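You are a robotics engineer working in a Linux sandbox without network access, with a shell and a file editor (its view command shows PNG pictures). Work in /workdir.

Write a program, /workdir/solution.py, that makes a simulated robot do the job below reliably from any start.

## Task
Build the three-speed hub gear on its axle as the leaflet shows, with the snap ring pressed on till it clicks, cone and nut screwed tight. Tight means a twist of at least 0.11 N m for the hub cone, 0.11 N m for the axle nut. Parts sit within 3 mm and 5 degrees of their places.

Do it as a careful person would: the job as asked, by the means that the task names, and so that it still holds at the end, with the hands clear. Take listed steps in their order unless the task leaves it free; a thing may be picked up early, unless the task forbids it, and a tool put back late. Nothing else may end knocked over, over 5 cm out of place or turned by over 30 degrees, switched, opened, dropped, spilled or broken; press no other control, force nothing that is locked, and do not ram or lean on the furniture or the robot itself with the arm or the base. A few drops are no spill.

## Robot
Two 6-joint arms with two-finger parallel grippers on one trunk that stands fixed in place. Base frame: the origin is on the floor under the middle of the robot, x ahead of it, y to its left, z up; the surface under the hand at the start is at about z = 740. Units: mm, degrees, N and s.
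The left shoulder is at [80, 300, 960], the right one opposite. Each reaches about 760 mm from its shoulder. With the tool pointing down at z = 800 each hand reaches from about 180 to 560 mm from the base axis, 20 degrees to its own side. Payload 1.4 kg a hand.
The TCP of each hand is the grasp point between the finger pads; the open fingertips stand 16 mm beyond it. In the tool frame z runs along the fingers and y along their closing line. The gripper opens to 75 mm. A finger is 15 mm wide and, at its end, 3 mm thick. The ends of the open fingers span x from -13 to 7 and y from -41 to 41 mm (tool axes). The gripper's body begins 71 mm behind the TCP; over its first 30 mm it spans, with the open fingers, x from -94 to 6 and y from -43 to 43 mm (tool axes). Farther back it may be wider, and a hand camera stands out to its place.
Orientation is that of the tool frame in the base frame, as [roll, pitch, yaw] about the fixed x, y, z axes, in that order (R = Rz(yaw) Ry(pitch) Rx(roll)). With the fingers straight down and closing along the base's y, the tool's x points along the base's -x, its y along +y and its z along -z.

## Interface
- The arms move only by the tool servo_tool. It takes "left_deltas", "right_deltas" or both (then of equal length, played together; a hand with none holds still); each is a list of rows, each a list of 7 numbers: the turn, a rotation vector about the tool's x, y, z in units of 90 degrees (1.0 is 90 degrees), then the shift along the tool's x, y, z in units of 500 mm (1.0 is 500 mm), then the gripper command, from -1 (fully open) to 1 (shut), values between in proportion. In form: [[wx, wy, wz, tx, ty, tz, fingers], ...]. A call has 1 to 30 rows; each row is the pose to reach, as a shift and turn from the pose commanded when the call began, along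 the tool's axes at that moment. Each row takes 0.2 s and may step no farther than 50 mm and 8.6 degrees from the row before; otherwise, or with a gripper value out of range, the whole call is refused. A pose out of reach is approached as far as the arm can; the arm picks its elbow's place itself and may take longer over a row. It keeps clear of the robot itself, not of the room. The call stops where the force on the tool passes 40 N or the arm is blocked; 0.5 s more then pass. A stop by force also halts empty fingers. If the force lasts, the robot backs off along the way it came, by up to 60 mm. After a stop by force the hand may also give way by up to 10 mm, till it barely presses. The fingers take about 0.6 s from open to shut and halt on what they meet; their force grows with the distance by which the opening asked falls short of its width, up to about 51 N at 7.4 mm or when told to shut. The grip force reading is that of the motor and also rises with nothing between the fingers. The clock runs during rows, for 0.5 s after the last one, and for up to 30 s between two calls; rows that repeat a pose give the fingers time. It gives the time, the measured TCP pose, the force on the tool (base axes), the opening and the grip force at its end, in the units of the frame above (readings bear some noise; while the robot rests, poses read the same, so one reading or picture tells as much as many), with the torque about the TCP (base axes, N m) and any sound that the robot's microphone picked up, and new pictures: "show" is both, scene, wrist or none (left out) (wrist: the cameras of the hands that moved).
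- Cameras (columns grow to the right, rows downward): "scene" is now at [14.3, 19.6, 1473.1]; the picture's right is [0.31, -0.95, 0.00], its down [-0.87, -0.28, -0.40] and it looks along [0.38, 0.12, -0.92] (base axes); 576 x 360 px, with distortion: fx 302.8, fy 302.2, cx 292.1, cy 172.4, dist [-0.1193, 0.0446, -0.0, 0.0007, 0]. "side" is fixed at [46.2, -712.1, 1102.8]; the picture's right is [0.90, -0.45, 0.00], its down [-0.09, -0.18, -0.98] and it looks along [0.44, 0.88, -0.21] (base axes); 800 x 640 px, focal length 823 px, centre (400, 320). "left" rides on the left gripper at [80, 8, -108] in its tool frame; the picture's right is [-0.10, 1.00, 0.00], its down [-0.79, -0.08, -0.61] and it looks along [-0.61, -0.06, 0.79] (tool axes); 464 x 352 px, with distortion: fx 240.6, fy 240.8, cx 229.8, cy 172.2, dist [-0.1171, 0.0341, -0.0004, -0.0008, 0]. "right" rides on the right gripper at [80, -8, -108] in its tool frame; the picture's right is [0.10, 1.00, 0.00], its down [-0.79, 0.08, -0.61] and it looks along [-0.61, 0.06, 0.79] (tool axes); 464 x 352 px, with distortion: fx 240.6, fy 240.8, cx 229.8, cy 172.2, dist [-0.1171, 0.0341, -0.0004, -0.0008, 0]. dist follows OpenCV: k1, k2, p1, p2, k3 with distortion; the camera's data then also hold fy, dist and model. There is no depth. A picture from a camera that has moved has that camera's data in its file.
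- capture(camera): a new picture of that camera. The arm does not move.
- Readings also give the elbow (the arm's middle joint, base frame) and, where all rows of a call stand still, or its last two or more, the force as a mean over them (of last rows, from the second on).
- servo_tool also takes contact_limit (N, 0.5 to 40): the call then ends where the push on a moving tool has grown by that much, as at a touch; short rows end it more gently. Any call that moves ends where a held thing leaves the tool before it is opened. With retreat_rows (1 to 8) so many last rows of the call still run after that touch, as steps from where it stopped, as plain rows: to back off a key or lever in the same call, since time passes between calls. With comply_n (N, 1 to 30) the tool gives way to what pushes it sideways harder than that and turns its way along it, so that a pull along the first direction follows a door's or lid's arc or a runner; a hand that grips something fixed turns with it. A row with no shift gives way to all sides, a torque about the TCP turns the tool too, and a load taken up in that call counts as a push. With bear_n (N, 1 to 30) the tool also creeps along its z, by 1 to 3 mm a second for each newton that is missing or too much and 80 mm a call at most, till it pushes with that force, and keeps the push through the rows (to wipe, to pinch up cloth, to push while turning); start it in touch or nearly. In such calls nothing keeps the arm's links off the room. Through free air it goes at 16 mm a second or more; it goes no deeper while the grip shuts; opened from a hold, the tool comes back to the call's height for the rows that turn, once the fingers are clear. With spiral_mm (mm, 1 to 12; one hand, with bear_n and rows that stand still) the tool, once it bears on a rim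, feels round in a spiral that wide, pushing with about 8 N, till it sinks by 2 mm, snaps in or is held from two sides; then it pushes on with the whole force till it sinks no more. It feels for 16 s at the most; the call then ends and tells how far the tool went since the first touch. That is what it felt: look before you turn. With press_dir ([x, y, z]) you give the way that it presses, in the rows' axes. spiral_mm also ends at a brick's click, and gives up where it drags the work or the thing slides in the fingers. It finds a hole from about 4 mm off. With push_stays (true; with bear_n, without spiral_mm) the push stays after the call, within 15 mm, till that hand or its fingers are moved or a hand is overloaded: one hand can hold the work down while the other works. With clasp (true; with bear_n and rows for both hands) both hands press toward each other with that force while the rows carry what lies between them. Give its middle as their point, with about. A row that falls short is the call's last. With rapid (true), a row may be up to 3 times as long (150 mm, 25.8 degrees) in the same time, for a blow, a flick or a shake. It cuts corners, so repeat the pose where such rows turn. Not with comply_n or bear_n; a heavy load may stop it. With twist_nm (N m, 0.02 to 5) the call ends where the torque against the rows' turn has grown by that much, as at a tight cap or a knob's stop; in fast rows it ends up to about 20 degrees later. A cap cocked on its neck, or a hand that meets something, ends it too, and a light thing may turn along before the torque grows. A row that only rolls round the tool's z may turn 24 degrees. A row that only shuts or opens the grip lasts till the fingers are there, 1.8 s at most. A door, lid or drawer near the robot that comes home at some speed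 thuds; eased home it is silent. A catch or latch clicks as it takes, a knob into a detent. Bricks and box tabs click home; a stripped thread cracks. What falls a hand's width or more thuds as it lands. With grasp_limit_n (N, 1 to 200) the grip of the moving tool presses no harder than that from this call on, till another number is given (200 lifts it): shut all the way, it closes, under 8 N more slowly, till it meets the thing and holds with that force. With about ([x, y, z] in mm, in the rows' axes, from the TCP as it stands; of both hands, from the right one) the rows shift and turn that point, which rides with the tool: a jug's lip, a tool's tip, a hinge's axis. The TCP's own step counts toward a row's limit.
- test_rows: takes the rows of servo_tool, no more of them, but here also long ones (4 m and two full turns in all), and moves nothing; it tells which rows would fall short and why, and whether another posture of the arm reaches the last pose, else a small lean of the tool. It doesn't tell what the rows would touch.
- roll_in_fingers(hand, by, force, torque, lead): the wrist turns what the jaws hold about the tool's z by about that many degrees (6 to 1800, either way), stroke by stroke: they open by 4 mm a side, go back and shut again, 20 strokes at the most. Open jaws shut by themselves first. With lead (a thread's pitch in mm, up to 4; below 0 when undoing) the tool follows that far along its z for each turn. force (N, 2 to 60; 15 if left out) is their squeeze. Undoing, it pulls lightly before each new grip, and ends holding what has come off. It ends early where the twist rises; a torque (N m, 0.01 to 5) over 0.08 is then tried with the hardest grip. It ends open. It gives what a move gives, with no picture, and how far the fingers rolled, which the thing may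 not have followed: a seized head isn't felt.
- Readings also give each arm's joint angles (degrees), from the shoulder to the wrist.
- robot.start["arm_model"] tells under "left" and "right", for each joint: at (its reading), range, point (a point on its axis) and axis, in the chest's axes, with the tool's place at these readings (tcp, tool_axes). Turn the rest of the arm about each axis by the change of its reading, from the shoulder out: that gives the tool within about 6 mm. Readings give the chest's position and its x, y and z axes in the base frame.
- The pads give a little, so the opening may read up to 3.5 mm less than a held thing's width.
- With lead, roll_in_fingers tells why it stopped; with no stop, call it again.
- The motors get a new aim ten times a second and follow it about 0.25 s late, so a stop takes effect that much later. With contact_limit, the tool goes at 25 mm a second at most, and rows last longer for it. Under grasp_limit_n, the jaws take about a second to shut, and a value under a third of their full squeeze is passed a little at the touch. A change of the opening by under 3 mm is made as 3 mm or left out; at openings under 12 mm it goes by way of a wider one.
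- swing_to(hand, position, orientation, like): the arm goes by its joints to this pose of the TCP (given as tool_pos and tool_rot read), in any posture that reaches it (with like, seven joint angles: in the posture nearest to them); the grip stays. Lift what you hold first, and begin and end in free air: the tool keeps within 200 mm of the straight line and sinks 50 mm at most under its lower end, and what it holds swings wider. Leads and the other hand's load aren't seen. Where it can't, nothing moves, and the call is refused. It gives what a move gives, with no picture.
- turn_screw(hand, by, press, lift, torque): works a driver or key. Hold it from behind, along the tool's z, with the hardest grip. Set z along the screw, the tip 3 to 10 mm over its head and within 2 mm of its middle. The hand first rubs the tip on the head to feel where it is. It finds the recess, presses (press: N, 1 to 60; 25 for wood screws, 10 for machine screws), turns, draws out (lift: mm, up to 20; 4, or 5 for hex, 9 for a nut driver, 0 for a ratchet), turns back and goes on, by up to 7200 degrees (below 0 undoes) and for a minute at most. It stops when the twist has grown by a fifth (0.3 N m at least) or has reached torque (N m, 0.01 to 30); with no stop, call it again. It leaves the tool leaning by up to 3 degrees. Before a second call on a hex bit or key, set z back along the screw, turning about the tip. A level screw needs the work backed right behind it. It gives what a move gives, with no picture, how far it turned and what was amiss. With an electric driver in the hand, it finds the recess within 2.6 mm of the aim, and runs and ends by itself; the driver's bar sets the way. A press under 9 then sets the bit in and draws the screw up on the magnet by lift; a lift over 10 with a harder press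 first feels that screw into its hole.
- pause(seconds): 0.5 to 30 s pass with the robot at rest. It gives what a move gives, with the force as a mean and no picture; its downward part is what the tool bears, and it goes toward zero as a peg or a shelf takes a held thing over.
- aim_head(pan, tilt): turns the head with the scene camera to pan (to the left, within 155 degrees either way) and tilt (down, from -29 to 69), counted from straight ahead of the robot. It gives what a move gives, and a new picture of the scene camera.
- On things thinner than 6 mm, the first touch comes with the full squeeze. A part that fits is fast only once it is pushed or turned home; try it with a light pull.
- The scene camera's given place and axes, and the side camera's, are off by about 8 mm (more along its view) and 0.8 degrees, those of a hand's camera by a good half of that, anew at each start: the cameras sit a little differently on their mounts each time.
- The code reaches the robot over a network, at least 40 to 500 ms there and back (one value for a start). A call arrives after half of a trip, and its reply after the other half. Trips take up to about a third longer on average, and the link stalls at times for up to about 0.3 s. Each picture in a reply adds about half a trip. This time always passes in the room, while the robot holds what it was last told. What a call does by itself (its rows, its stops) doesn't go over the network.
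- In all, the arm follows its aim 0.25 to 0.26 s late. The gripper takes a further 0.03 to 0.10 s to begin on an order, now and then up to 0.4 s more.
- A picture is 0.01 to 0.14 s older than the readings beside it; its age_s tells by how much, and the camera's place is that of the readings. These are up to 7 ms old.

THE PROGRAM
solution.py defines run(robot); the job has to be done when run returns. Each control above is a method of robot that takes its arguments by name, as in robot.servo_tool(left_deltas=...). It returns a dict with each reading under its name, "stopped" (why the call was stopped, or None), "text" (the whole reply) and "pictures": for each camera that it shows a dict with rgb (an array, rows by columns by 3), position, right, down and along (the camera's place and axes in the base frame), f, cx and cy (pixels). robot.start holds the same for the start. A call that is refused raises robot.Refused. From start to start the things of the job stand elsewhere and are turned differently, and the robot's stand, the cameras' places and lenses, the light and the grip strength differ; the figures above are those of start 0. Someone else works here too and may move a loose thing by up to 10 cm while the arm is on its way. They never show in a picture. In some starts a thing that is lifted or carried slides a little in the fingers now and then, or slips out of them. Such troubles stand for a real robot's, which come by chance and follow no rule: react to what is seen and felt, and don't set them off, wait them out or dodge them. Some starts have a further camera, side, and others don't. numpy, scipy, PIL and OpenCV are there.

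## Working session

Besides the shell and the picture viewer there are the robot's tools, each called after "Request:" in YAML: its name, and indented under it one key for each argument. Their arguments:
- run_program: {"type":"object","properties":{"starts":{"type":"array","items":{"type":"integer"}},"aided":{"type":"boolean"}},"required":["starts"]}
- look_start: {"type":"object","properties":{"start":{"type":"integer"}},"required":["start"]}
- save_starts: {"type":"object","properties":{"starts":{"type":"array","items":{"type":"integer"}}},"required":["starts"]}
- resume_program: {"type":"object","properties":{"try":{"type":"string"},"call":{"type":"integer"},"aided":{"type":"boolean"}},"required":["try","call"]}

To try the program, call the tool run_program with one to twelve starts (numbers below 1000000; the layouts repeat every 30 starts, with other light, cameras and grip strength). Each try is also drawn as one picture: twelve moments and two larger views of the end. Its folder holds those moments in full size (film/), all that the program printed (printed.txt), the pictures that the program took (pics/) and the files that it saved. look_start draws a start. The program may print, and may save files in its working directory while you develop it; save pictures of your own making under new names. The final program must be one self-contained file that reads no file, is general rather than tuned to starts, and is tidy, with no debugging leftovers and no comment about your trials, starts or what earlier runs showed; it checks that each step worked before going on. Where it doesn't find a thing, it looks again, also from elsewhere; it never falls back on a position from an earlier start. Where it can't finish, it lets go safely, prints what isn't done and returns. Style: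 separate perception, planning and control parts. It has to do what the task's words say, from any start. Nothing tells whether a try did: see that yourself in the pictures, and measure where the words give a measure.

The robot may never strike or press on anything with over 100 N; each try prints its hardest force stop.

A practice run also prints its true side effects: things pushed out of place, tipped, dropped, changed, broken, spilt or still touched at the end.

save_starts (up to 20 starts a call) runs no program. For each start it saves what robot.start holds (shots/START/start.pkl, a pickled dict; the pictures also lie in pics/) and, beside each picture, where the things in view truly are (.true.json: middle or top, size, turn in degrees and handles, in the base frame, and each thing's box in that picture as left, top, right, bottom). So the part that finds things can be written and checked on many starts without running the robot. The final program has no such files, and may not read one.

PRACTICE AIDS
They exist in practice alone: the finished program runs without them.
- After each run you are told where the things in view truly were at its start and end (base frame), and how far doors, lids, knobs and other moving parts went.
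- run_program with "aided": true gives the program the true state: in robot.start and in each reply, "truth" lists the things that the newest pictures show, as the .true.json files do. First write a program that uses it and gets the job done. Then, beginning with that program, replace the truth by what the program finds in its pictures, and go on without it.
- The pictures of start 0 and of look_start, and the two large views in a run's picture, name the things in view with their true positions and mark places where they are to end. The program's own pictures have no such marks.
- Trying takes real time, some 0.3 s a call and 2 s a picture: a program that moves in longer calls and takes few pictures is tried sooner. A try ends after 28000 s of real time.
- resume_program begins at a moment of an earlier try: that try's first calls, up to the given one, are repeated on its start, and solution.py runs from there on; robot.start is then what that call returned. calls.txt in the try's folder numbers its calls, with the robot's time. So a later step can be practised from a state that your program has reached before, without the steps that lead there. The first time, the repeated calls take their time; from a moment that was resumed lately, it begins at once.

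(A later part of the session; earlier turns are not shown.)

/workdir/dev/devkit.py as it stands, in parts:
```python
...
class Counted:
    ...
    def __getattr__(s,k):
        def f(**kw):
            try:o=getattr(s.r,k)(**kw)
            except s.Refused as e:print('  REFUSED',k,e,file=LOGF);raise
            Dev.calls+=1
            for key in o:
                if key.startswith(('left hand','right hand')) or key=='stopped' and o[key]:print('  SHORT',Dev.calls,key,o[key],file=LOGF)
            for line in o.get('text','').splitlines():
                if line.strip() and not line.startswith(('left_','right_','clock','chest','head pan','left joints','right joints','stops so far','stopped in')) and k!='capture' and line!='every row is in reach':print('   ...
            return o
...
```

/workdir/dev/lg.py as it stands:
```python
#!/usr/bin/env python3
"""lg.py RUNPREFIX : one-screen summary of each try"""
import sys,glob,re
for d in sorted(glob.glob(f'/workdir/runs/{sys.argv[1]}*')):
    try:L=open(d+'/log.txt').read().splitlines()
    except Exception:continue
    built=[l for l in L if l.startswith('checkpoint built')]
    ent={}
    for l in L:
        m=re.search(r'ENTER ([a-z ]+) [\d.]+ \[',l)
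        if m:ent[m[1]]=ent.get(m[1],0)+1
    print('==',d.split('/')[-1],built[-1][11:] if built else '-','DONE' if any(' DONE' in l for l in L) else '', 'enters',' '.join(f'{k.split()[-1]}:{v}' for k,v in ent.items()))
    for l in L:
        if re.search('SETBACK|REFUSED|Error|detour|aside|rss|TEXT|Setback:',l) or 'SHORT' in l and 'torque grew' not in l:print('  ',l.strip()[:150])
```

Request:
run_program:
  starts: [12,15,17,18,24,29,176,178]

```text
start 12: the program ran to its end; ended at 3430 s after 1948 calls; force stops 0; side effects: none; picture: runs/066_start12/film.png
truly, at the start (base frame, mm): planet cage middle [549.0, 148.0, 749.0], turned 12.0 degrees; pinion pin middle [312.0, -7.0, 764.0], turned -90.0 degrees; planet pinion middle [514.0, 308.0, 745.0], turned 143.0 degrees; pinion pin middle [312.0, -47.0, 764.0], turned -90.0 degrees; planet pinion middle [455.0, 170.0, 745.0], turned -151.0 degrees; pinion pin middle [312.0, -87.0, 764.0], turned -90.0 degrees; planet pinion middle [307.0, 247.0, 745.0], turned -6.0 degrees; cage plate middle [369.0, -22.0, 762.0], turned -50.0 degrees; sliding clutch middle [481.0, 100.0, 749.0], turned 118.0 degrees; gear ring middle [298.0, 349.0, 760.0], turned 126.0 degrees; clutch spring middle [556.0, 5.0, 749.0], turned 113.0 degrees; pawl middle [445.0, 41.0, 747.0], turned -22.0 degrees; ball ring middle [586.0, 352.0, 750.0], turned -26.0 degrees; sprocket driver middle [410.0, 425.0, 754.0], turned -70.0 degrees; sprocket middle [389.0, -107.0, 762.0], turned -80.0 degrees; hub ball race middle [356.0, -187.0, 762.0], turned -90.0 degrees
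truly, at the end (base frame, mm): planet cage middle [408.0, 130.0, 791.0], turned -82.0 degrees; pinion pin middle [423.0, 132.0, 804.0], turned -169.0 degrees; planet pinion middle [402.0, 116.0, 805.0], turned -168.0 degrees; pinion pin middle [398.0, 143.0, 804.0], turned -70.0 degrees; planet pinion middle [398.0, 142.0, 805.0], turned 163.0 degrees; pinion pin middle [402.0, 116.0, 804.0], turned 52.0 degrees; planet pinion middle [423.0, 133.0, 805.0], turned 112.0 degrees; cage plate middle [408.0, 130.0, 812.0], turned -79.0 degrees; sliding clutch middle [408.0, 130.0, 824.0], turned 114.0 degrees; gear ring middle [408.0, 131.0, 808.0], turned -95.0 degrees; clutch spring middle [408.0, 130.0, 843.0], turned 114.0 degrees; ball ring middle [408.0, 130.0, 832.0], turned -67.0 degrees; sprocket driver middle [409.0, 130.0, 846.0], turned -110.0 degrees; sprocket middle [409.0, 130.0, 849.0], turned -111.0 degrees; hub ball race middle [408.0, 130.0, 859.0], turned -49.0 degrees; snap ring middle [409.0, 130.0, 854.0], turned -51.0 degrees
The hub gear is built.

start 15: the simulator could not run this start; take another

start 17: the program ran to its end; ended at 3021 s after 1676 calls; force stops 0; side effects: none; picture: runs/066_start17/film.png
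truly, at the start (base frame, mm): planet cage middle [338.0, 392.0, 749.0], turned 61.0 degrees; pinion pin middle [415.0, -31.0, 764.0], turned -88.0 degrees; planet pinion middle [385.0, 50.0, 745.0], turned 1.0 degrees; pinion pin middle [417.0, -71.0, 764.0], turned -88.0 degrees; planet pinion middle [546.0, 39.0, 745.0], turned -177.0 degrees; pinion pin middle [418.0, -111.0, 764.0], turned -88.0 degrees; planet pinion middle [297.0, 88.0, 745.0], turned 55.0 degrees; cage plate middle [473.0, -44.0, 762.0], turned -48.0 degrees; sliding clutch middle [649.0, 378.0, 749.0], turned -159.0 degrees; gear ring middle [496.0, 339.0, 760.0], turned -65.0 degrees; clutch spring middle [601.0, -30.0, 749.0], turned 88.0 degrees; pawl middle [338.0, -68.0, 747.0], turned 127.0 degrees; pawl middle [477.0, -292.0, 747.0], turned 155.0 degrees; ball ring middle [576.0, 224.0, 750.0], turned -92.0 degrees; sprocket driver middle [493.0, 439.0, 754.0], turned -180.0 degrees; sprocket middle [496.0, -128.0, 762.0], turned -78.0 degrees
truly, at the end (base frame, mm): planet cage middle [458.0, 80.0, 791.0], turned -81.0 degrees; pinion pin middle [447.0, 92.0, 804.0], turned -103.0 degrees; planet pinion middle [447.0, 92.0, 805.0], turned -7.0 degrees; pinion pin middle [473.0, 84.0, 804.0], turned 148.0 degrees; planet pinion middle [473.0, 84.0, 805.0], turned -18.0 degrees; pinion pin middle [453.0, 65.0, 804.0], turned 27.0 degrees; planet pinion middle [453.0, 65.0, 805.0], turned 50.0 degrees; cage plate middle [458.0, 80.0, 812.0], turned -74.0 degrees; sliding clutch middle [458.0, 80.0, 824.0], turned 166.0 degrees; gear ring middle [458.0, 81.0, 808.0], turned 149.0 degrees; pawl middle [467.0, 96.0, 829.0], turned -29.0 degrees; pawl middle [450.0, 66.0, 829.0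], turned 148.0 degrees; ball ring middle [458.0, 81.0, 832.0], turned -108.0 degrees; sprocket driver middle [458.0, 81.0, 846.0], turned 142.0 degrees; sprocket middle [457.0, 81.0, 849.0], turned -35.0 degrees; hub ball race middle [458.0, 81.0, 859.0], turned -53.0 degrees
The hub gear is built.

start 18: the program ran to its end; ended at 2539 s after 1585 calls; force stops 0; side effects: none; picture: runs/066_start18/film.png
truly, at the start (base frame, mm): planet cage middle [439.0, 298.0, 749.0], turned 56.0 degrees; pinion pin middle [291.0, -75.0, 764.0], turned -78.0 degrees; planet pinion middle [429.0, 377.0, 745.0], turned 10.0 degrees; pinion pin middle [299.0, -114.0, 764.0], turned -78.0 degrees; planet pinion middle [497.0, 89.0, 745.0], turned 131.0 degrees; pinion pin middle [308.0, -154.0, 764.0], turned -78.0 degrees; planet pinion middle [300.0, 444.0, 745.0], turned -41.0 degrees; cage plate middle [350.0, -78.0, 762.0], turned -38.0 degrees; sliding clutch middle [324.0, 372.0, 749.0], turned 0.0 degrees; gear ring middle [567.0, 200.0, 760.0], turned 126.0 degrees; clutch spring middle [613.0, 108.0, 749.0], turned 62.0 degrees; pawl middle [515.0, -47.0, 747.0], turned -9.0 degrees; ball ring middle [272.0, 136.0, 750.0], turned -119.0 degrees; sprocket driver middle [362.0, 232.0, 754.0], turned -174.0 degrees; sprocket middle [387.0, -156.0, 762.0], turned -68.0 degrees; hub ball race middle [372.0, -242.0, 762.0], turned -78.0 degrees
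truly, at the end (base frame, mm): planet cage middle [408.0, 80.0, 791.0], turned -85.0 degrees; pinion pin middle [424.0, 82.0, 804.0], turned 173.0 degrees; planet pinion middle [402.0, 66.0, 805.0], turned 63.0 degrees; pinion pin middle [399.0, 93.0, 804.0], turned -74.0 degrees; planet pinion middle [424.0, 82.0, 805.0], turned -131.0 degrees; pinion pin middle [402.0, 66.0, 804.0], turned 39.0 degrees; planet pinion middle [399.0, 93.0, 805.0], turned -157.0 degrees; cage plate middle [408.0, 80.0, 812.0], turned -79.0 degrees; sliding clutch middle [408.0, 80.0, 824.0], turned -92.0 degrees; gear ring middle [409.0, 80.0, 808.0], turned -23.0 degrees; clutch spring middle [409.0, 80.0, 843.0], turned 49.0 degrees; pawl middle [416.0, 96.0, 829.0], turned -23.0 degrees; ball ring middle [408.0, 80.0, 832.0], turned -159.0 degrees; sprocket driver middle [408.0, 80.0, 846.0], turned 166.0 degrees; sprocket middle [408.0, 80.0, 849.0], turned -73.0 degrees; hub ball race middle [408.0, 79.0, 859.0], turned -40.0 degrees
The hub gear is built.

start 24: the program ran to its end; ended at 4042 s after 2297 calls; force stops 0; side effects: none; picture: runs/066_start24/film.png
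truly, at the start (base frame, mm): planet cage middle [536.0, 103.0, 749.0], turned 95.0 degrees; pinion pin middle [403.0, -47.0, 764.0], turned -92.0 degrees; planet pinion middle [575.0, 398.0, 745.0], turned -48.0 degrees; pinion pin middle [402.0, -87.0, 764.0], turned -92.0 degrees; planet pinion middle [449.0, 343.0, 745.0], turned -68.0 degrees; pinion pin middle [401.0, -127.0, 764.0], turned -92.0 degrees; planet pinion middle [531.0, 166.0, 745.0], turned 63.0 degrees; cage plate middle [460.0, -64.0, 762.0], turned -52.0 degrees; sliding clutch middle [500.0, 320.0, 749.0], turned -119.0 degrees; gear ring middle [336.0, 231.0, 760.0], turned 42.0 degrees; clutch spring middle [411.0, 256.0, 749.0], turned 140.0 degrees; pawl middle [631.0, -55.0, 747.0], turned -127.0 degrees; pawl middle [305.0, -249.0, 747.0], turned 48.0 degrees; ball ring middle [517.0, 235.0, 750.0], turned -126.0 degrees; sprocket driver middle [391.0, 70.0, 754.0], turned 4.0 degrees; sprocket middle [477.0, -149.0, 762.0], turned -82.0 degrees
truly, at the end (base frame, mm): planet cage middle [458.0, 80.0, 791.0], turned 74.0 degrees; pinion pin middle [443.0, 85.0, 804.0], turned -67.0 degrees; planet pinion middle [469.0, 91.0, 805.0], turned 152.0 degrees; pinion pin middle [469.0, 91.0, 804.0], turned 177.0 degrees; planet pinion middle [443.0, 84.0, 805.0], turned -101.0 degrees; pinion pin middle [461.0, 65.0, 804.0], turned 59.0 degrees; planet pinion middle [462.0, 65.0, 805.0], turned -167.0 degrees; cage plate middle [458.0, 80.0, 812.0], turned -48.0 degrees; sliding clutch middle [458.0, 80.0, 824.0], turned -144.0 degrees; gear ring middle [458.0, 80.0, 808.0], turned 43.0 degrees; clutch spring middle [458.0, 80.0, 843.0], turned 125.0 degrees; pawl middle [446.0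, 93.0, 829.0], turned 43.0 degrees; pawl middle [469.0, 67.0, 829.0], turned -136.0 degrees; ball ring middle [458.0, 80.0, 832.0], turned -129.0 degrees; sprocket driver middle [458.0, 79.0, 846.0], turned 40.0 degrees; sprocket middle [458.0, 79.0, 849.0], turned -79.0 degrees
Stopped: the ball race could not be fitted.
Not fitted: ball race, hub cone, axle nut.

start 29: the program ran to its end; ended at 3503 s after 1996 calls; force stops 0; side effects: none; picture: runs/066_start29/film.png
truly, at the start (base frame, mm): planet cage middle [373.0, -68.0, 749.0], turned -6.0 degrees; pinion pin middle [439.0, -183.0, 764.0], turned -96.0 degrees; planet pinion middle [655.0, 76.0, 745.0], turned -168.0 degrees; pinion pin middle [434.0, -223.0, 764.0], turned -96.0 degrees; planet pinion middle [483.0, 239.0, 745.0], turned -141.0 degrees; pinion pin middle [429.0, -263.0, 764.0], turned -96.0 degrees; planet pinion middle [396.0, 34.0, 745.0], turned -102.0 degrees; cage plate middle [494.0, -205.0, 762.0], turned -56.0 degrees; sliding clutch middle [455.0, 103.0, 749.0], turned -3.0 degrees; gear ring middle [332.0, 169.0, 760.0], turned 128.0 degrees; clutch spring middle [584.0, -37.0, 749.0], turned -80.0 degrees; pawl middle [328.0, -319.0, 747.0], turned 85.0 degrees; pawl middle [633.0, -154.0, 747.0], turned 52.0 degrees; ball ring middle [603.0, 223.0, 750.0], turned 116.0 degrees; sprocket driver middle [447.0, -100.0, 754.0], turned -94.0 degrees; sprocket middle [504.0, -291.0, 762.0], turned -86.0 degrees
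truly, at the end (base frame, mm): planet cage middle [508.0, -70.0, 791.0], turned 10.0 degrees; pinion pin middle [496.0, -80.0, 804.0], turned -75.0 degrees; planet pinion middle [504.0, -54.0, 805.0], turned 137.0 degrees; pinion pin middle [504.0, -54.0, 804.0], turned 175.0 degrees; planet pinion middle [497.0, -80.0, 805.0], turned -102.0 degrees; pinion pin middle [523.0, -74.0, 804.0], turned 59.0 degrees; planet pinion middle [523.0, -74.0, 805.0], turned 5.0 degrees; cage plate middle [508.0, -70.0, 812.0], turned -102.0 degrees; sliding clutch middle [508.0, -70.0, 824.0], turned -45.0 degrees; gear ring middle [509.0, -70.0, 808.0], turned -110.0 degrees; clutch spring middle [508.0, -70.0, 843.0], turned -76.0 degrees; pawl middle [492.0, -64.0, 829.0], turned -110.0 degrees; ball ring middle [508.0, -70.0, 832.0], turned 92.0 degrees; sprocket driver middle [508.0, -70.0, 846.0], turned -87.0 degrees; sprocket middle [509.0, -70.0, 849.0], turned -86.0 degrees; hub ball race middle [508.0, -71.0, 859.0], turned -57.0 degrees
The hub gear is built.

start 176: the program ran to its end; ended at 1842 s after 1371 calls; force stops 0; side effects: none; picture: runs/066_start176/film.png
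truly, at the start (base frame, mm): planet cage middle [299.0, -166.0, 749.0], turned -143.0 degrees; pinion pin middle [493.0, -200.0, 764.0], turned -105.0 degrees; planet pinion middle [325.0, 40.0, 745.0], turned -127.0 degrees; pinion pin middle [483.0, -239.0, 764.0], turned -105.0 degrees; planet pinion middle [580.0, 58.0, 745.0], turned 49.0 degrees; pinion pin middle [472.0, -277.0, 764.0], turned -105.0 degrees; planet pinion middle [477.0, 236.0, 745.0], turned -98.0 degrees; cage plate middle [545.0, -230.0, 762.0], turned -65.0 degrees; sliding clutch middle [330.0, 99.0, 749.0], turned -148.0 degrees; gear ring middle [564.0, -20.0, 760.0], turned -90.0 degrees; clutch spring middle [537.0, -498.0, 749.0], turned -68.0 degrees; pawl middle [490.0, -482.0, 747.0], turned 67.0 degrees; pawl middle [498.0, -144.0, 742.0], turned -94.0 degrees; ball ring middle [558.0, 175.0, 750.0], turned -103.0 degrees; sprocket driver middle [380.0, -44.0, 754.0], turned -59.0 degrees; sprocket middle [541.0, -316.0, 762.0], turned -95.0 degrees
truly, at the end (base frame, mm): planet cage middle [458.0, -120.0, 791.0], turned -91.0 degrees; pinion pin middle [450.0, -134.0, 804.0], turned -54.0 degrees; planet pinion middle [474.0, -120.0, 805.0], turned -1.0 degrees; pinion pin middle [451.0, -106.0, 804.0], turned -178.0 degrees; planet pinion middle [450.0, -133.0, 805.0], turned 133.0 degrees; pinion pin middle [474.0, -121.0, 804.0], turned 75.0 degrees; planet pinion middle [451.0, -106.0, 805.0], turned -154.0 degrees; cage plate middle [458.0, -120.0, 812.0], turned -90.0 degrees; sliding clutch middle [458.0, -120.0, 824.0], turned -178.0 degrees; gear ring middle [459.0, -120.0, 808.0], turned -104.0 degrees; clutch spring middle [458.0, -120.0, 843.0], turned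 -20.0 degrees; pawl middle [347.0, -147.0, 742.0], turned -121.0 degrees; pawl middle [374.0, -230.0, 742.0], turned 13.0 degrees; ball ring middle [558.0, 175.0, 750.0], turned -103.0 degrees; sprocket driver middle [380.0, -44.0, 754.0], turned -59.0 degrees; sprocket middle [541.0, -316.0, 762.0], turned -95.0 degrees
Stopped: the pawl could not be fitted.
Not fitted: pawl, ball ring, sprocket driver, sprocket, snap ring, ball race, hub cone, axle nut.

start 178: the program ran to its end; ended at 2166 s after 1491 calls; force stops 0; side effects: none; picture: runs/066_start178/film.png
truly, at the start (base frame, mm): planet cage middle [285.0, 137.0, 749.0], turned -175.0 degrees; pinion pin middle [375.0, -71.0, 764.0], turned -85.0 degrees; planet pinion middle [340.0, 2.0, 745.0], turned -174.0 degrees; pinion pin middle [379.0, -111.0, 764.0], turned -85.0 degrees; planet pinion middle [327.0, -151.0, 745.0], turned -9.0 degrees; pinion pin middle [382.0, -151.0, 764.0], turned -85.0 degrees; planet pinion middle [257.0, 77.0, 745.0], turned 99.0 degrees; cage plate middle [433.0, -81.0, 762.0], turned -45.0 degrees; sliding clutch middle [495.0, 149.0, 749.0], turned -54.0 degrees; gear ring middle [463.0, 326.0, 760.0], turned -141.0 degrees; clutch spring middle [413.0, 1.0, 758.0], turned 116.0 degrees; pawl middle [374.0, -323.0, 747.0], turned -89.0 degrees; pawl middle [214.0, -344.0, 747.0], turned -77.0 degrees; ball ring middle [315.0, 243.0, 750.0], turned 118.0 degrees; sprocket driver middle [487.0, 43.0, 754.0], turned -60.0 degrees; sprocket middle [461.0, -163.0, 762.0], turned -75.0 degrees
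truly, at the end (base frame, mm): planet cage middle [408.0, 30.0, 791.0], turned 161.0 degrees; pinion pin middle [397.0, 42.0, 804.0], turned -82.0 degrees; planet pinion middle [403.0, 16.0, 805.0], turned -47.0 degrees; pinion pin middle [403.0, 15.0, 804.0], turned -32.0 degrees; planet pinion middle [398.0, 42.0, 805.0], turned 3.0 degrees; pinion pin middle [423.0, 33.0, 804.0], turned 81.0 degrees; planet pinion middle [423.0, 33.0, 805.0], turned -143.0 degrees; cage plate middle [408.0, 30.0, 812.0], turned -81.0 degrees; sliding clutch middle [409.0, 30.0, 824.0], turned -60.0 degrees; gear ring middle [408.0, 30.0, 808.0], turned -144.0 degrees; clutch spring middle [408.0, 29.0, 843.0], turned -170.0 degrees; pawl middle [418.0, 16.0, 829.0], turned 35.0 degrees; pawl middle [399.0, 43.0, 835.0], turned 134.0 degrees; ball ring middle [315.0, 243.0, 750.0], turned 118.0 degrees; sprocket driver middle [487.0, 43.0, 754.0], turned -60.0 degrees; sprocket middle [461.0, -164.0, 762.0], turned -75.0 degrees
Stopped: the pawl could not be fitted.
Not fitted: pawl, ball ring, sprocket driver, sprocket, snap ring, ball race, hub cone, axle nut.
```

```bash
cd /workdir; python dev/lg.py 066 | cut -c1-200 | grep -v "TEXT.*heard" | head -120
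```

```text
== 066_start12 built20 call 1944 t 2487 DONE enters cage:2 pin:3 pinion:3 plate:10 clutch:1 ring:2 spring:4 pawl:2 ring:1 driver:2 sprocket:1 ring:1 race:1 cone:1 nut:1
   c136 SETBACK the planet cage is not where it was
   c578 detour planet pinion left 0.0 7.5 [479.9 276.  758.4] 0.0 24.8
   SHORT 830 stopped stopped in row 7 (right hand): the held thing left the tool; the commanded pose is now the measured one
   c830 SETBACK the right arm stopped: stopped in row 7 (right hand): the held thing left the tool; the commanded pose is now the measured one
   SHORT 982 left hand would fall short row 3, 4, 5, 6, 7, 8, 9, 10, 11, 12 (row 3: joint 4, 6 at its end (1 is at the shoulder); short by 50.0 mm and 17
   TEXT 982 left hand would fall short: row 3, 4, 5, 6, 7, 8, 9, 10, 11, 12 (row 3: joint 4, 6 at its end (1 is at the shoulder); short by 50.0 mm and 17
   c1158 SETBACK the fingers missed the pawl
   c1230 detour pawl left 20.0 75.3 [477.6 247.  763.7] 30.2 22
   c1741 detour axle nut left 0.0 -93.3 [479.9 248.  759.4] 0.0 33
   c1948 rss 473 cpu 260.8
== 066_start15 -  enters 
== 066_start17 built20 call 1672 t 2220 DONE enters cage:2 pin:3 pinion:3 plate:2 clutch:1 ring:2 spring:1 pawl:2 ring:1 driver:2 sprocket:1 ring:1 race:1 cone:1 nut:1
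   SHORT 1077 stopped stopped in row 10 (right hand): the held thing left the tool; the commanded pose is now the measured one
   c1077 SETBACK the right arm stopped: stopped in row 10 (right hand): the held thing left the tool; the commanded pose is now the measured one
   c1160 detour sprocket right 20.0 8.9 [310.5  50.  758.5] 0.0 74
   c1676 rss 531 cpu 252.6
== 066_start176 built11 call 1074 t 1409  enters cage:2 pin:11 pinion:3 plate:3 clutch:1 ring:2 spring:1
   c142 detour hub cone left 48.0 39.9 [388.1  57.8 759.2] 0.0 34.8
   c176 detour pawl right 0.0 -5.1 [ 367.3 -225.1  756.6] 89.5 22
   SHORT 234 stopped stopped in row 5 (left hand): the held thing left the tool; the commanded pose is now the measured one
   c234 SETBACK the left arm stopped: stopped in row 5 (left hand): the held thing left the tool; the commanded pose is now the measured one
   c1098 SETBACK the fingers missed the pawl
   c1109 detour pawl right 20.0 -23.0 [ 337.8 -142.7  757.4] -60.4 28
   c1141 detour pawl right -34.0 88.8 [443.4 126.4 756.7] 0.0 28
   TEXT 1147 the right forearm leant on something, up to 18 N
   TEXT 1148 the right forearm leant on something, up to 19 N
   SHORT 1150 stopped stopped in row 4 (right hand): the arm was blocked (forearm on something outside); the commanded pose is now the measured one
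   TEXT 1150 the right forearm leant on something, up to 45 N
   TEXT 1150 hardest press of base, trunk or arm so far: 45 N
   c1150 SETBACK the right arm stopped: stopped in row 4 (right hand): the arm was blocked (forearm on something outside); the commanded pose is now the 
   TEXT 1151 the right forearm leant on something, up to 11 N
   TEXT 1151 hardest press of base, trunk or arm so far: 45 N
   c1151 detour pawl right -34.0 88.8 [443.4 126.4 756.7] 0.0 28
   TEXT 1153 hardest press of base, trunk or arm so far: 45 N
   TEXT 1154 hardest press of base, trunk or arm so far: 45 N
   TEXT 1155 hardest press of base, trunk or arm so far: 45 N
   TEXT 1156 the right forearm leant on something, up to 15 N
   TEXT 1156 hardest press of base, trunk or arm so far: 45 N
   TEXT 1157 the right forearm leant on something, up to 15 N
   TEXT 1157 hardest press of base, trunk or arm so far: 45 N
   SHORT 1159 stopped stopped in row 4 (right hand): the arm was blocked (forearm on something outside); the commanded pose is now the measured one
   TEXT 1159 the right forearm leant on something, up to 46 N
   TEXT 1159 hardest press of base, trunk or arm so far: 45 N
   c1159 SETBACK the right arm stopped: stopped in row 4 (right hand): the arm was blocked (forearm on something outside); the commanded pose is now the 
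   TEXT 1160 the right forearm leant on something, up to 20 N
   TEXT 1160 hardest press of base, trunk or arm so far: 45 N
   TEXT 1161 hardest press of base, trunk or arm so far: 45 N
   TEXT 1162 hardest press of base, trunk or arm so far: 45 N
   TEXT 1163 hardest press of base, trunk or arm so far: 45 N
   TEXT 1164 hardest press of base, trunk or arm so far: 45 N
   TEXT 1166 hardest press of base, trunk or arm so far: 45 N
   TEXT 1167 hardest press of base, trunk or arm so far: 45 N
   TEXT 1169 hardest press of base, trunk or arm so far: 45 N
   TEXT 1170 hardest press of base, trunk or arm so far: 45 N
   TEXT 1172 hardest press of base, trunk or arm so far: 45 N
   TEXT 1173 hardest press of base, trunk or arm so far: 45 N
   TEXT 1175 hardest press of base, trunk or arm so far: 45 N
   TEXT 1176 hardest press of base, trunk or arm so far: 45 N
   TEXT 1178 hardest press of base, trunk or arm so far: 45 N
   TEXT 1179 hardest press of base, trunk or arm so far: 45 N
   TEXT 1181 hardest press of base, trunk or arm so far: 45 N
   TEXT 1182 hardest press of base, trunk or arm so far: 45 N
   TEXT 1184 hardest press of base, trunk or arm so far: 45 N
   TEXT 1185 hardest press of base, trunk or arm so far: 45 N
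   TEXT 1187 hardest press of base, trunk or arm so far: 45 N
   TEXT 1188 hardest press of base, trunk or arm so far: 45 N
   TEXT 1190 hardest press of base, trunk or arm so far: 45 N
   TEXT 1191 hardest press of base, trunk or arm so far: 45 N
   TEXT 1193 hardest press of base, trunk or arm so far: 45 N
   TEXT 1194 hardest press of base, trunk or arm so far: 45 N
   TEXT 1196 hardest press of base, trunk or arm so far: 45 N
   TEXT 1197 hardest press of base, trunk or arm so far: 45 N
   TEXT 1199 hardest press of base, trunk or arm so far: 45 N
   TEXT 1200 hardest press of base, trunk or arm so far: 45 N
   TEXT 1202 hardest press of base, trunk or arm so far: 45 N
   TEXT 1203 hardest press of base, trunk or arm so far: 45 N
   TEXT 1204 hardest press of base, trunk or arm so far: 45 N
   TEXT 1206 hardest press of base, trunk or arm so far: 45 N
   TEXT 1207 hardest press of base, trunk or arm so far: 45 N
   TEXT 1209 hardest press of base, trunk or arm so far: 45 N
   TEXT 1210 hardest press of base, trunk or arm so far: 45 N
   TEXT 1212 hardest press of base, trunk or arm so far: 45 N
   TEXT 1213 hardest press of base, trunk or arm so far: 45 N
   TEXT 1215 hardest press of base, trunk or arm so far: 45 N
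   TEXT 1216 hardest press of base, trunk or arm so far: 45 N
   TEXT 1218 hardest press of base, trunk or arm so far: 45 N
   TEXT 1219 hardest press of base, trunk or arm so far: 45 N
   TEXT 1221 hardest press of base, trunk or arm so far: 45 N
   TEXT 1222 hardest press of base, trunk or arm so far: 45 N
   TEXT 1224 hardest press of base, trunk or arm so far: 45 N
   TEXT 1225 hardest press of base, trunk or arm so far: 45 N
   TEXT 1227 hardest press of base, trunk or arm so far: 45 N
   TEXT 1228 hardest press of base, trunk or arm so far: 45 N
   TEXT 1230 hardest press of base, trunk or arm so far: 45 N
   TEXT 1231 hardest press of base, trunk or arm so far: 45 N
   TEXT 1233 hardest press of base, trunk or arm so far: 45 N
   TEXT 1234 hardest press of base, trunk or arm so far: 45 N
   TEXT 1236 hardest press of base, trunk or arm so far: 45 N
   TEXT 1237 hardest press of base, trunk or arm so far: 45 N
   TEXT 1239 hardest press of base, trunk or arm so far: 45 N
   TEXT 1240 hardest press of base, trunk or arm so far: 45 N
   TEXT 1242 hardest press of base, trunk or arm so far: 45 N
   c1242 detour pawl right -34.0 88.8 [443.4 126.4 756.7] 0.0 28
   TEXT 1244 hardest press of base, trunk or arm so far: 45 N
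   TEXT 1245 hardest press of base, trunk or arm so far: 45 N
   TEXT 1246 hardest press of base, trunk or arm so far: 45 N
   TEXT 1247 the right forearm leant on something, up to 15 N
   TEXT 1247 hardest press of base, trunk or arm so far: 45 N
   TEXT 1248 the right forearm leant on something, up to 16 N
   TEXT 1248 hardest press of base, trunk or arm so far: 45 N
   SHORT 1250 stopped stopped in row 4 (right hand): the arm was blocked (forearm on something outside); the commanded pose is now the measured one
   TEXT 1250 the right forearm leant on something, up to 45 N
   TEXT 1250 hardest press of base, trunk or arm so far: 45 N
   c1250 SETBACK the right arm stopped: stopped in row 4 (right hand): the arm was blocked (forearm on something outside); the commanded pose is now the 
   TEXT 1251 the right forearm leant on something, up to 17 N
   TEXT 1251 hardest press of base, trunk or arm so far: 45 N
   c1251 detour pawl right -34.0 88.8 [443.4 126.4 756.7] 0.0 28
   TEXT 1253 hardest press of base, trunk or arm so far: 45 N
   TEXT 1254 hardest press of base, trunk or arm so far: 45 N
```

```bash
cd /workdir; sed -i "s/if re.search('SETBACK/if not re.search('hardest press|would fall short|heard',l) and re.search('SETBACK/" dev/lg.py; sed -i "s/ or 'SHORT' in l and 'torque grew' not in l:/ :/" dev/lg.py; sed -i "s/'stops so far',/'stops so far','hardest press',/" dev/devkit.py; python dev/lg.py 066_start176 | tail -12 | cut -c1-140;  for s in 178 18 24 29; do python dev/lg.py 066_start$s | cut -c1-160; done
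```

```text
   TEXT 1356 the right forearm leant on something, up to 14 N
   TEXT 1357 the right forearm leant on something, up to 15 N
   TEXT 1359 the right forearm leant on something, up to 45 N
   c1359 SETBACK the right arm stopped: stopped in row 4 (right hand): the arm was blocked (forearm on something outside); the commanded pos
   TEXT 1360 the right forearm leant on something, up to 18 N
   c1360 detour pawl right -34.0 88.8 [443.4 126.4 756.7] 0.0 28
   TEXT 1365 the right forearm leant on something, up to 14 N
   TEXT 1366 the right forearm leant on something, up to 15 N
   TEXT 1368 the right forearm leant on something, up to 46 N
   c1368 SETBACK the right arm stopped: stopped in row 4 (right hand): the arm was blocked (forearm on something outside); the commanded pos
   TEXT 1369 the right forearm leant on something, up to 24 N
   c1371 rss 524 cpu 207.1
== 066_start178 built12 call 944 t 1369  enters cage:2 pin:4 pinion:3 plate:2 clutch:1 ring:2 spring:1 pawl:9
   c138 detour clutch spring right 45.0 56.9 [418.2 129.1 763. ] 0.0 30
   c165 SETBACK the fingers do not get round the clutch spring
   c166 detour clutch spring left 0.0 -43.2 [424.  136.  764.3] -0.0 30
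   c944 detour pawl right -30.0 29.2 [308.6   5.6 763.3] 58.7 22
   c1091 SETBACK the parts at the axle do not look as they should
   c1109 SETBACK the fingers missed the pawl
   c1128 SETBACK the fingers missed the pawl
   c1230 SETBACK the fingers missed the pawl
   c1246 SETBACK the pawl is not on the axle
   c1331 SETBACK the pawl was not found
   c1411 SETBACK the pawl was not found
   c1491 SETBACK the pawl was not found
   c1491 rss 522 cpu 243.6
== 066_start18 built20 call 1581 t 2096 DONE enters cage:2 pin:3 pinion:3 plate:4 clutch:1 ring:2 spring:1 pawl:2 ring:1 driver:2 sprocket:2 ring:1 race:1 cone:
   c903 SETBACK the parts at the axle do not look as they should
   c921 SETBACK the parts at the axle do not look as they should
   c923 aside 39.0 [-0.6 -0.  -0.8]
   c1585 rss 497 cpu 228.9
== 066_start24 built17 call 2032 t 2757  enters cage:2 pin:4 pinion:3 plate:2 clutch:1 ring:2 spring:1 pawl:2 ring:1 driver:2 sprocket:2 ring:1
   c877 SETBACK the fingers missed the pawl
   c921 SETBACK the right arm stopped: stopped in row 5 (right hand): the held thing left the tool; the commanded pose is now the measured one
   c1005 detour pawl right 20.0 52.0 [313.9  -5.6 763.7] 90.4 28
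   c1095 detour pawl right 42.0 -21.8 [335.4 101.2 755.8] 0.0 28
   c1129 detour pawl left 20.0 -0.5 [337.9 162.6 757.4] 60.4 28
   c1165 detour pawl left -34.0 59.0 [411.6 195.7 756.7] 0.0 28
   c1217 detour pawl left 20.0 -5.0 [337.9 162.6 757.4] 60.4 28
   c1249 detour pawl left -34.0 58.6 [411.6 195.7 756.7] 0.0 28
   c1291 detour pawl left 20.0 -2.1 [337.9 162.6 757.4] 60.4 28
   c1328 detour pawl left -34.0 58.9 [411.6 195.7 756.7] 0.0 28
   c1370 detour pawl left 20.0 -3.8 [337.9 162.6 757.4] 60.4 28
   c1402 detour pawl left -34.0 58.8 [411.6 195.7 756.7] 0.0 28
   c1446 detour pawl left 20.0 -6.0 [337.9 162.6 757.4] 60.4 28
   c1478 detour pawl left -34.0 59.1 [411.6 195.7 756.7] 0.0 28
   c1501 SETBACK the left arm stopped: stopped in row 13 (left hand): the held thing left the tool; the commanded pose is now the measured one
   c1585 detour pawl left -34.0 37.2 [411.6 195.7 756.7] 0.0 28
   c1603 SETBACK the fingers missed the pawl
   c1605 detour pawl left -34.0 41.2 [411.6 195.7 756.7] 0.0 28
   c1711 SETBACK the left arm stopped: stopped in row 12 (left hand): the held thing left the tool; the commanded pose is now the measured one
   c2053 SETBACK the right arm stopped: stopped in row 5 (right hand): the held thing left the tool; the commanded pose is now the measured one
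   c2137 SETBACK there is no way to take the ball race
   c2137 SETBACK there is no way to take the ball race
   c2217 SETBACK there is no way to take the ball race
   c2217 SETBACK there is no way to take the ball race
   c2217 SETBACK there is no way to take the ball race
   c2297 SETBACK there is no way to take the ball race
   c2297 SETBACK there is no way to take the ball race
   c2297 rss 540 cpu 300.8
== 066_start29 built20 call 1992 t 2440 DONE enters cage:2 pin:3 pinion:4 plate:2 clutch:1 ring:2 spring:1 pawl:2 ring:1 driver:2 sprocket:1 ring:1 race:1 cone:
   c166 SETBACK the left arm stopped: stopped in row 5 (left hand): the held thing left the tool; the commanded pose is now the measured one
   c272 SETBACK the left arm stopped: stopped in row 7 (left hand): the held thing left the tool; the commanded pose is now the measured one
   c987 SETBACK the left arm stopped: stopped in row 5 (left hand): the held thing left the tool; the commanded pose is now the measured one
   c1122 detour pawl right 30.0 31.8 [420.7  76.5 763.3] 0.0 28
   c1187 SETBACK the fingers missed the pawl
   c1259 detour pawl right 20.0 7.8 [422.3  78.2 763.7] 0.0 28
   c1329 SETBACK the fingers missed the pawl
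   c1996 rss 521 cpu 251.0
```

```bash
cd /workdir; for s in 12 17 18 24 29 176 178; do echo == $s; grep -B3 -E "gripped [0-9.]+ (12|5|14)$" runs/066_start$s/log.txt | grep -A2 -E "locate pawl" | grep -v "^--" | awk '/locate/{l=$0} /closing in/{c=$0} /gripped/{print l, c, $0}' | sed -E 's/ +/ /g; s/\[[0-9. ]+\] c[0-9]+ closing in/ miss/; s/c[0-9]+ gripped/g/' | cut -c1-170; done
```

```text
== 12
[110 c1157] locate pawl 0.79 [ 36.2 -91.8 0.3] tilt [ 0.3 -0.3] yaw 163.0 0.11 c1157 closing in [ 0.7 -0.2 0.4] g 7.0 12
[114 c1198] locate pawl 0.72 [-170.3 -153.8 0.1] tilt [-0. 0.1] yaw 167.1 0.11 c1198 closing in [ 1.7 -1.1 -0.5] g 10.9 12
[121 c1249] locate pawl 0.71 [ 38.4 -89.5 -0.7] tilt [0.3 0. ] yaw -146.0 0.01 c1249 closing in [-0.8 -1.3 0.3] g 3.9 5
[125 c1301] locate pawl 0.77 [ 80.6 121.2 -0. ] tilt [-0.4 0.2] yaw -155.0 0.1 c1301 closing in [-0.2 1.1 0.1] g 10.9 12
== 17
[89 c850] locate pawl 0.7 [-115.4 -150.5 -0.3] tilt [ 0. -0.6] yaw 133.9 0.12 c850 closing in [-1.2 -0.4 -1.2] g 11.2 12
[96 c918] locate pawl 0.75 [ 30.1 -372. -0.7] tilt [ 0.2 -0.4] yaw 160.9 0.07 c918 closing in [-0.1 -1.1 -0.5] g 10.8 12
== 18
[86 c819] locate pawl 0.73 [ 101.4 -130.4 -0.9] tilt [-0.4 0.4] yaw 172.8 0.11 c819 closing in [-0.1 0.1 -0.5] g 11.2 12
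[93 c885] locate pawl 0.69 [ 92.8 -272. -0.4] tilt [-0.4 -0.3] yaw 88.6 0.11 c885 closing in [-1.2 0.2 -0.1] g 11.6 12
[100 c956] locate pawl 0.67 [-93.6 -41.1 -0.3] tilt [ 0.2 -0.4] yaw -13.9 0.15 c956 closing in [-0.4 1. -0.9] g 10.9 12
== 24
[87 c876] locate pawl 0.69 [ 167.1 -136.5 -1.2] tilt [-0.3 -0.1] yaw 59.7 0.13 c876 closing in [ 1. 0.3 -0.4] g 3.9 12
[91 c919] locate pawl 0.75 [ 171.8 -133.7 -1.6] tilt [ 0.3 -0.5] yaw 154.4 0.07 c919 closing in [-0.3 -1.4 0.6] g 10.9 12
[94 c1022] locate pawl 0.69 [-154. -327.6 -0.4] tilt [-0.2 -0.1] yaw 45.5 0.02 c1022 closing in [ 0.1 0. -0.6] g 3.9 5
[98 c1058] locate pawl 0.75 [-141. -80.1 -0.7] tilt [ 0. -1.] yaw 144.0 0.15 c1058 closing in [-0.6 0.2 -0.6] g 10.9 12
[105 c1114] locate pawl 0.7 [ 200.5 -135.1 1.5] tilt [ -4.4 -57.1] yaw -4.9 0.09 c1114 closing in [-1.6 0.6 0.9] g 13.3 14
[108 c1149] locate pawl 0.74 [-116.9 39.6 2. ] tilt [ 47.6 -31.9] yaw 56.4 0.09 c1149 closing in [ 0. -0.3 1.4] g 10.9 12
[111 c1184] locate pawl 0.78 [-121.4 83.2 2.3] tilt [47.7 31.8] yaw 123.7 0.08 c1184 closing in [1.1 0.9 1.9] g 10.9 12
[115 c1234] locate pawl 0.73 [-29.7 109.5 2.3] tilt [ 52.9 -22. ] yaw 67.7 0.1 c1234 closing in [-0. -0.3 1. ] g 11.1 12
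[118 c1266] locate pawl 0.75 [-119.7 83.7 1.8] tilt [47.9 31.4] yaw 123.2 0.08 c1266 closing in [0.3 0.5 2.3] g 11.1 12
[122 c1310] locate pawl 0.72 [-36.5 108.6 1.6] tilt [ 53.7 -20. ] yaw 69.9 0.09 c1310 closing in [-0.8 -0.4 1.8] g 11.2 12
[125 c1347] locate pawl 0.78 [-121.6 82.7 1.6] tilt [47.6 31.9] yaw 123.9 0.08 c1347 closing in [ 1.1 -0.4 2.6] g 10.9 12
[129 c1387] locate pawl 0.71 [-29.3 106.7 2.1] tilt [ 53.4 -20.9] yaw 68.9 0.1 c1387 closing in [-0. -1.1 1.3] g 11.2 12
[132 c1421] locate pawl 0.78 [-120.9 82.9 2.4] tilt [47.4 32.1] yaw 124.1 0.08 c1421 closing in [0.6 0.3 2.2] g 10.9 12
[136 c1463] locate pawl 0.74 [-31.5 107.4 1.4] tilt [ 52.2 -23.6] yaw 66.0 0.09 c1463 closing in [ 0.1 -0.9 1.5] g 11.1 12
[139 c1497] locate pawl 0.76 [-121.5 81.9 2.2] tilt [47.7 31.8] yaw 123.7 0.09 c1497 closing in [1. 1.2 2.3] g 10.9 12
[142 c1602] locate pawl 0.68 [-96.6 94.1 1.5] tilt [57.2 4. ] yaw 94.1 0.08 c1602 closing in [-0.2 -0.3 2.8] g 4.2 12
[145 c1622] locate pawl 0.74 [-98.6 83. 1.2] tilt [53.8 19.7] yaw 110.4 0.09 c1622 closing in [-1.1 0.4 2.9] g 11.1 12
[148 c1656] locate pawl 0.75 [-24.1 113.2 0.4] tilt [-0.5 -0.2] yaw 74.1 0.13 c1656 closing in [ 0.4 1.4 -0.3] g 10.9 12
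== 29
[94 c1141] locate pawl 0.72 [121.4 -87.4 -0.2] tilt [ 0.1 -0.2] yaw 53.0 0.04 c1141 closing in [-0.9 -0.4 0.6] g 4.0 5
[97 c1186] locate pawl 0.71 [-92.2 156.1 -0.5] tilt [-0.4 0.1] yaw 52.1 0.14 c1186 closing in [ 0.4 0.8 -0.1] g 4.0 12
[101 c1227] locate pawl 0.73 [-90.5 156.1 -1.6] tilt [-0.1 -0.7] yaw 148.4 0.14 c1227 closing in [1.1 0.2 0.7] g 10.8 12
[108 c1278] locate pawl 0.81 [-182.5 -248.1 -0.2] tilt [-0.6 -0.3] yaw 85.6 0.12 c1278 closing in [-0.1 -0.3 -0.3] g 10.8 12
[111 c1328] locate pawl 0.7 [-93.5 156. -1.3] tilt [ 0. -0.6] yaw 142.2 0.15 c1328 closing in [-1.2 -0.9 -1. ] g 4.0 12
[115 c1374] locate pawl 0.74 [-90.7 156.2 -0.9] tilt [ 0.1 -0. ] yaw -122.6 0.14 c1374 closing in [-1.7 -0.2 -1. ] g 10.8 12
== 176
[6 c195] locate pawl 0.78 [ 33.2 -23.9 1.9] tilt [57.2 -3.1] yaw 87.2 0.1 c195 closing in [ 0.3 -1.6 0.3] g 10.9 12
[110 c1097] locate pawl 0.73 [ 32.1 -363.6 -0.3] tilt [-0.7 -0.1] yaw 69.8 0.14 c1097 closing in [ 0.5 -0. 0.9] g 0.0 12
[114 c1126] locate pawl 0.84 [ 42.6 -374.2 1.7] tilt [ 37.5 -43.3] yaw 41.2 0.12 c1126 closing in [ 0.1 -0.8 0.9] g 10.9 12
== 178
[100 c909] locate pawl 0.77 [ -38.4 -353.7 0.4] tilt [-0.3 -0.1] yaw 91.3 0.15 c909 closing in [ 0.9 -0.6 -0.8] g 11.0 12
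[107 c963] locate pawl 0.59 [-198.4 -372.6 -0.9] tilt [-0.1 -0.1] yaw 103.0 0.02 c963 closing in [ 0.6 -0.3 -0.7] g 11.0 12
[110 c1010] locate pawl 0.75 [-93. -28.1 0.1] tilt [-0.5 0.2] yaw -156.7 0.15 c1010 closing in [ 1. -0.6 0.1] g 11.0 12
```

```bash
cd /workdir; for x in 12:830 17:1077 176:234 24:921 24:1501 24:1711 24:2053 29:166 29:272 29:987; do s=${x%:*}; c=${x#*:}; echo "== $x"; grep -B4 -m1 "SHORT $c " runs/066_start$s/log.txt | head -4 | sed -E 's/ +/ /g' | cut -c1-130 | grep -v "closing in" | tail -2; grep -A12 -m1 "SHORT $c " runs/066_start$s/log.txt | grep -E "stock|TEXT" | sed -E 's/ +/ /g' | cut -c1-130 | head -2; done; grep -c "held thing left" runs/06[014]*/log.txt | sed 's/runs\///;s/\/log.txt//' | tr '\n' ' '
```

```text
== 12:830
[79 c826] locate sliding clutch 0.75 [ 72.7 -29.7 -1.6] tilt [0.1 0.2] yaw 27.9 0.13
 c827 gripped 13.9 15
 TEXT 830 heard: thud
 c913 stock sliding clutch 0.4 [485.4 103.3 749.5] False 22.5
== 17:1077
[118 c1073] locate sprocket 0.81 [ 43.4 -207.4 19.3] tilt [-0. 0.3] yaw 13.5 0.0
 c1074 gripped 56.3 58
 TEXT 1077 heard: thud
 c1160 stock sprocket 0.1 [ 591.7 -116.1 742.5] False 21.0
== 176:234
[9 c230] locate planet cage 0.77 [-159.2 -46.5 -0.2] tilt [0.3 0.5] yaw -52.8 0.15
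 c231 gripped 46.2 47.2
 c317 stock planet cage 0.6 [ 285.2 -158.2 749. ] False 0.0
== 24:921
[91 c919] locate pawl 0.75 [ 171.8 -133.7 -1.6] tilt [ 0.3 -0.5] yaw 154.4 0.07
 c920 gripped 10.9 12
 c1005 stock pawl 0.2 [655.5 -65.5 742.5] True 180.0
== 24:1501
[139 c1497] locate pawl 0.76 [-121.5 81.9 2.2] tilt [47.7 31.8] yaw 123.7 0.09
 c1498 gripped 10.9 12
 c1585 stock pawl 0.2 [363.4 171.4 742.5] True 90.0
== 24:1711
[155 c1707] locate ball ring 0.77 [ 60.5 154.8 0.4] tilt [-0.5 -0. ] yaw -0.2 0.15
 c1708 gripped 57.5 58
 TEXT 1711 heard: thud
 c1794 stock ball ring 0.5 [484.2 165.5 750. ] False 0.0
== 24:2053
[190 c2051] locate ball race 0.75 [ -20. -308.8 20.4] tilt [-0.4 0.1] yaw -2.5 0.0
 c2052 gripped 21.4 23.6
 c2137 stock ball race 0.2 [ 464.9 -228.3 752. ] False 0.0
== 29:166
[3 c164] locate planet cage 0.79 [-135.7 2.1 -0.5] tilt [-0.2 0.6] yaw -37.4 0.15
 c165 gripped 46.0 47.2
 c250 stock planet cage 0.3 [382.4 -69.4 749. ] False 0.0
== 29:272
[6 c268] locate planet cage 0.78 [-135.6 5. -0.7] tilt [-0.1 0.5] yaw -36.0 0.15
 c269 gripped 46.0 47.2
 TEXT 272 heard: thud
 c355 stock planet cage 0.6 [ 374.3 -102.9 749. ] False 0.0
== 29:987
[85 c985] locate clutch spring 0.76 [76.4 32.1 -1.2] tilt [ 0. -0.1] yaw 0.0 0.15
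 c986 gripped 12.0 14
 c1071 stock clutch spring 0.4 [595.5 -42.9 748.7] False 0.0
060_start32:4 060_start86:0 061_start115:3 061_start116:0 061_start118:0 061_start131:0 061_start69:0 061_start90:0 061_start97:0 061_start98:0 064_start120:0 064_start123:0 064_start127:0 064_start128:2 064_start129:0 064_start146:0 064_start147:0 064_start148:4 
```

```bash
cd /workdir; sed -n '/c909 gripped/,/c1246/p' runs/066_start178/log.txt | sed -E 's/ +/ /g' | grep -v -E "closing in|lined|down|checkpoint" | cut -c1-175
```

```text
(no output)
```

```bash
cd /workdir; sed -n '/^\[107 c963/,/c1246/p' runs/066_start178/log.txt | sed -E 's/ +/ /g' | grep -v -E "closing in|lined|down|checkpoint" | cut -c1-175
```

```text
[107 c963] locate pawl 0.59 [-198.4 -372.6 -0.9] tilt [-0.1 -0.1] yaw 103.0 0.02
 c964 gripped 11.0 12
 c980 way pawl left 41.0 -17.3 -0.8
 c980 turn left 65.1 -83.4 6.6 1
 c989 gripped 55.7 56
 c990 turned [ 0.6 -0.1 0.3 0.3 0.2 0.3] 35.0
[108 c1002] locate pawl 0.73 [-93.3 -28.3 -0.7] tilt [-0.1 0.1] yaw -156.4 0.15
[109 c1007] locate pawl 0.75 [-93.2 -28.3 -0. ] tilt [-0.3 0.1] yaw -156.7 0.15
[110 c1010] locate pawl 0.75 [-93. -28.1 0.1] tilt [-0.5 0.2] yaw -156.7 0.15
 c1011 gripped 11.0 12
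[111 c1022] gauge pawl 0.77 [-11.1 15.9 156.4] tilt [-0.1 -0.4] yaw -144.8 | [0.61 0.73 0.71 0.77] 0.95 [ 9.4 -0.1 21.5] [-0.7 0.3 46.9 32.2]
 c1022 hold [ 9.4 -0.1 21.5] [ 8.5 0. 22. ]
[112 c1028] gauge pawl 0.64 [-11.1 16.9 91.6] tilt [ 0.2 -0.8] yaw -147.9 | [0.63 0.75 0.67 0.64] 0.79 [ 8.9 0. 21.4] [-0.7 0.2 47. 30.4]
 c1031 ENTER pawl 87.4 [ 3.6 2.8 -0.1] [-4.3, 2.1, 6.7]
[113 c1035] gauge pawl 0.61 [-12.3 16.6 91.8] tilt [-0.1 0.3] yaw -149.8 | [0.65 0.77 0.68 0.61] 0.84 [ 9.5 0.2 21.1] [-0.6 0.3 47. 30.7]
 c1038 ENTER pawl 87.4 [3.8 0.6 0. ] [-3.8, 1.9, 4.0]
[114 c1042] gauge pawl 0.62 [-12.5 18.1 90.9] tilt [ 0.3 -0. ] yaw -149.5 | [0.66 0.74 0.68 0.62] 0.83 [10. 0.3 21.1] [-0.7 0.3 47. 28.8]
 c1045 ENTER pawl 87.4 [ 1.6 1.5 -1.2] [-3.3, 2.8, 5.8]
[115 c1049] gauge pawl 0.37 [-10.7 17.9 92.5] tilt [0.4 0.4] yaw -151.1 | [0.64 0.75 0.67 0.37] 0.84 [ 9.5 0.4 20.1] [-0.4 0.4 47. 35.5]
 c1052 ENTER pawl 87.4 [ 0.8 -0.8 -1. ] [-5.5, 3.7, 8.8]
[116 c1056] gauge pawl 0.37 [-12.3 16.8 92.6] tilt [0.1 0.1] yaw -141.5 | [0.67 0.79 0.68 0.37] 0.83 [ 9.2 0.5 19.1] [-0.4 0.3 47. 33. ]
 c1060 ENTER pawl 87.4 [ 0.5 -0.5 -0.1] [-3.6, 2.6, 11.8]
[117 c1064] gauge pawl 0.35 [-11.1 16.1 92. ] tilt [-0.2 0.4] yaw -149.9 | [0.64 0.77 0.67 0.35] 0.76 [ 9.5 0.6 19.6] [-0.3 0.4 46.9 34.3]
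 c1067 ENTER pawl 87.4 [ 0.7 -0.2 0.1] [-6.2, 5.0, 12.2]
[118 c1071] gauge pawl 0.37 [-7.1 11.8 90.5] tilt [ 0.7 -0.9] yaw -145.4 | [0.65 0.82 0.67 0.37] 0.65 [ 5.4 0.3 23.3] [-0.5 0.3 47. 33.2]
 c1075 ENTER pawl 87.4 [5. 3.7 0.3] [-2.7, 2.3, 4.6]
[119 c1079] gauge pawl 0.43 [-10.9 16. 87.7] tilt [ 0.3 -0.5] yaw -146.6 | [0.68 0.79 0.66 0.43] 0.9 [ 8.5 0.3 27.1] [-0.4 0.2 47. 29.9]
 c1081 ENTER pawl 87.4 [-1.2 0.2 -4. ] [-0.2, -0.7, 2.0]
[120 c1084] gauge pawl 0.24 [-10.2 17.1 80.8] tilt [-0.1 0. ] yaw -150.2 | [0.68 0.77 0.7 0.24] 0.88 [10.5 0.3 29. ] [-0.4 0.2 47. 29.9]
 c1085 SEAT pawl [ 3.3 -1.4 0.6] [-2.8, 2.3, 2.8]
[121 c1091] gauge pawl 0.35 [-10.3 15.1 81.4] tilt [-0. 0.1] yaw -147.3 | [0.63 0.72 0.68 0.35] 0.96 [-0.4 0.2 47. 29.9]
 c1091 SETBACK the parts at the axle do not look as they should
[122 c1106] revisit pawl 0.45 [-10.5 15. 87.2] tilt [-0.1 -0. ] yaw -151.0 [0.31 0.45]
 c1109 gripped 3.8 12
 c1109 SETBACK the fingers missed the pawl
[123 c1125] revisit pawl 0.44 [-10.8 15.3 87.3] tilt [-0.1 0.1] yaw -156.4 [0.3 0.44]
 c1128 gripped 3.8 12
 c1128 SETBACK the fingers missed the pawl
[124 c1226] revisit pawl 0.48 [-10.6 14.8 87.1] tilt [-0. -0.] yaw -154.6 [0.35 0.48]
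 c1230 gripped 3.8 12
 c1230 SETBACK the fingers missed the pawl
[125 c1246] revisit pawl 0.37 [-10.2 14.9 87.2] tilt [-0.1 -0. ] yaw -156.2 [0.24 0.37]
```

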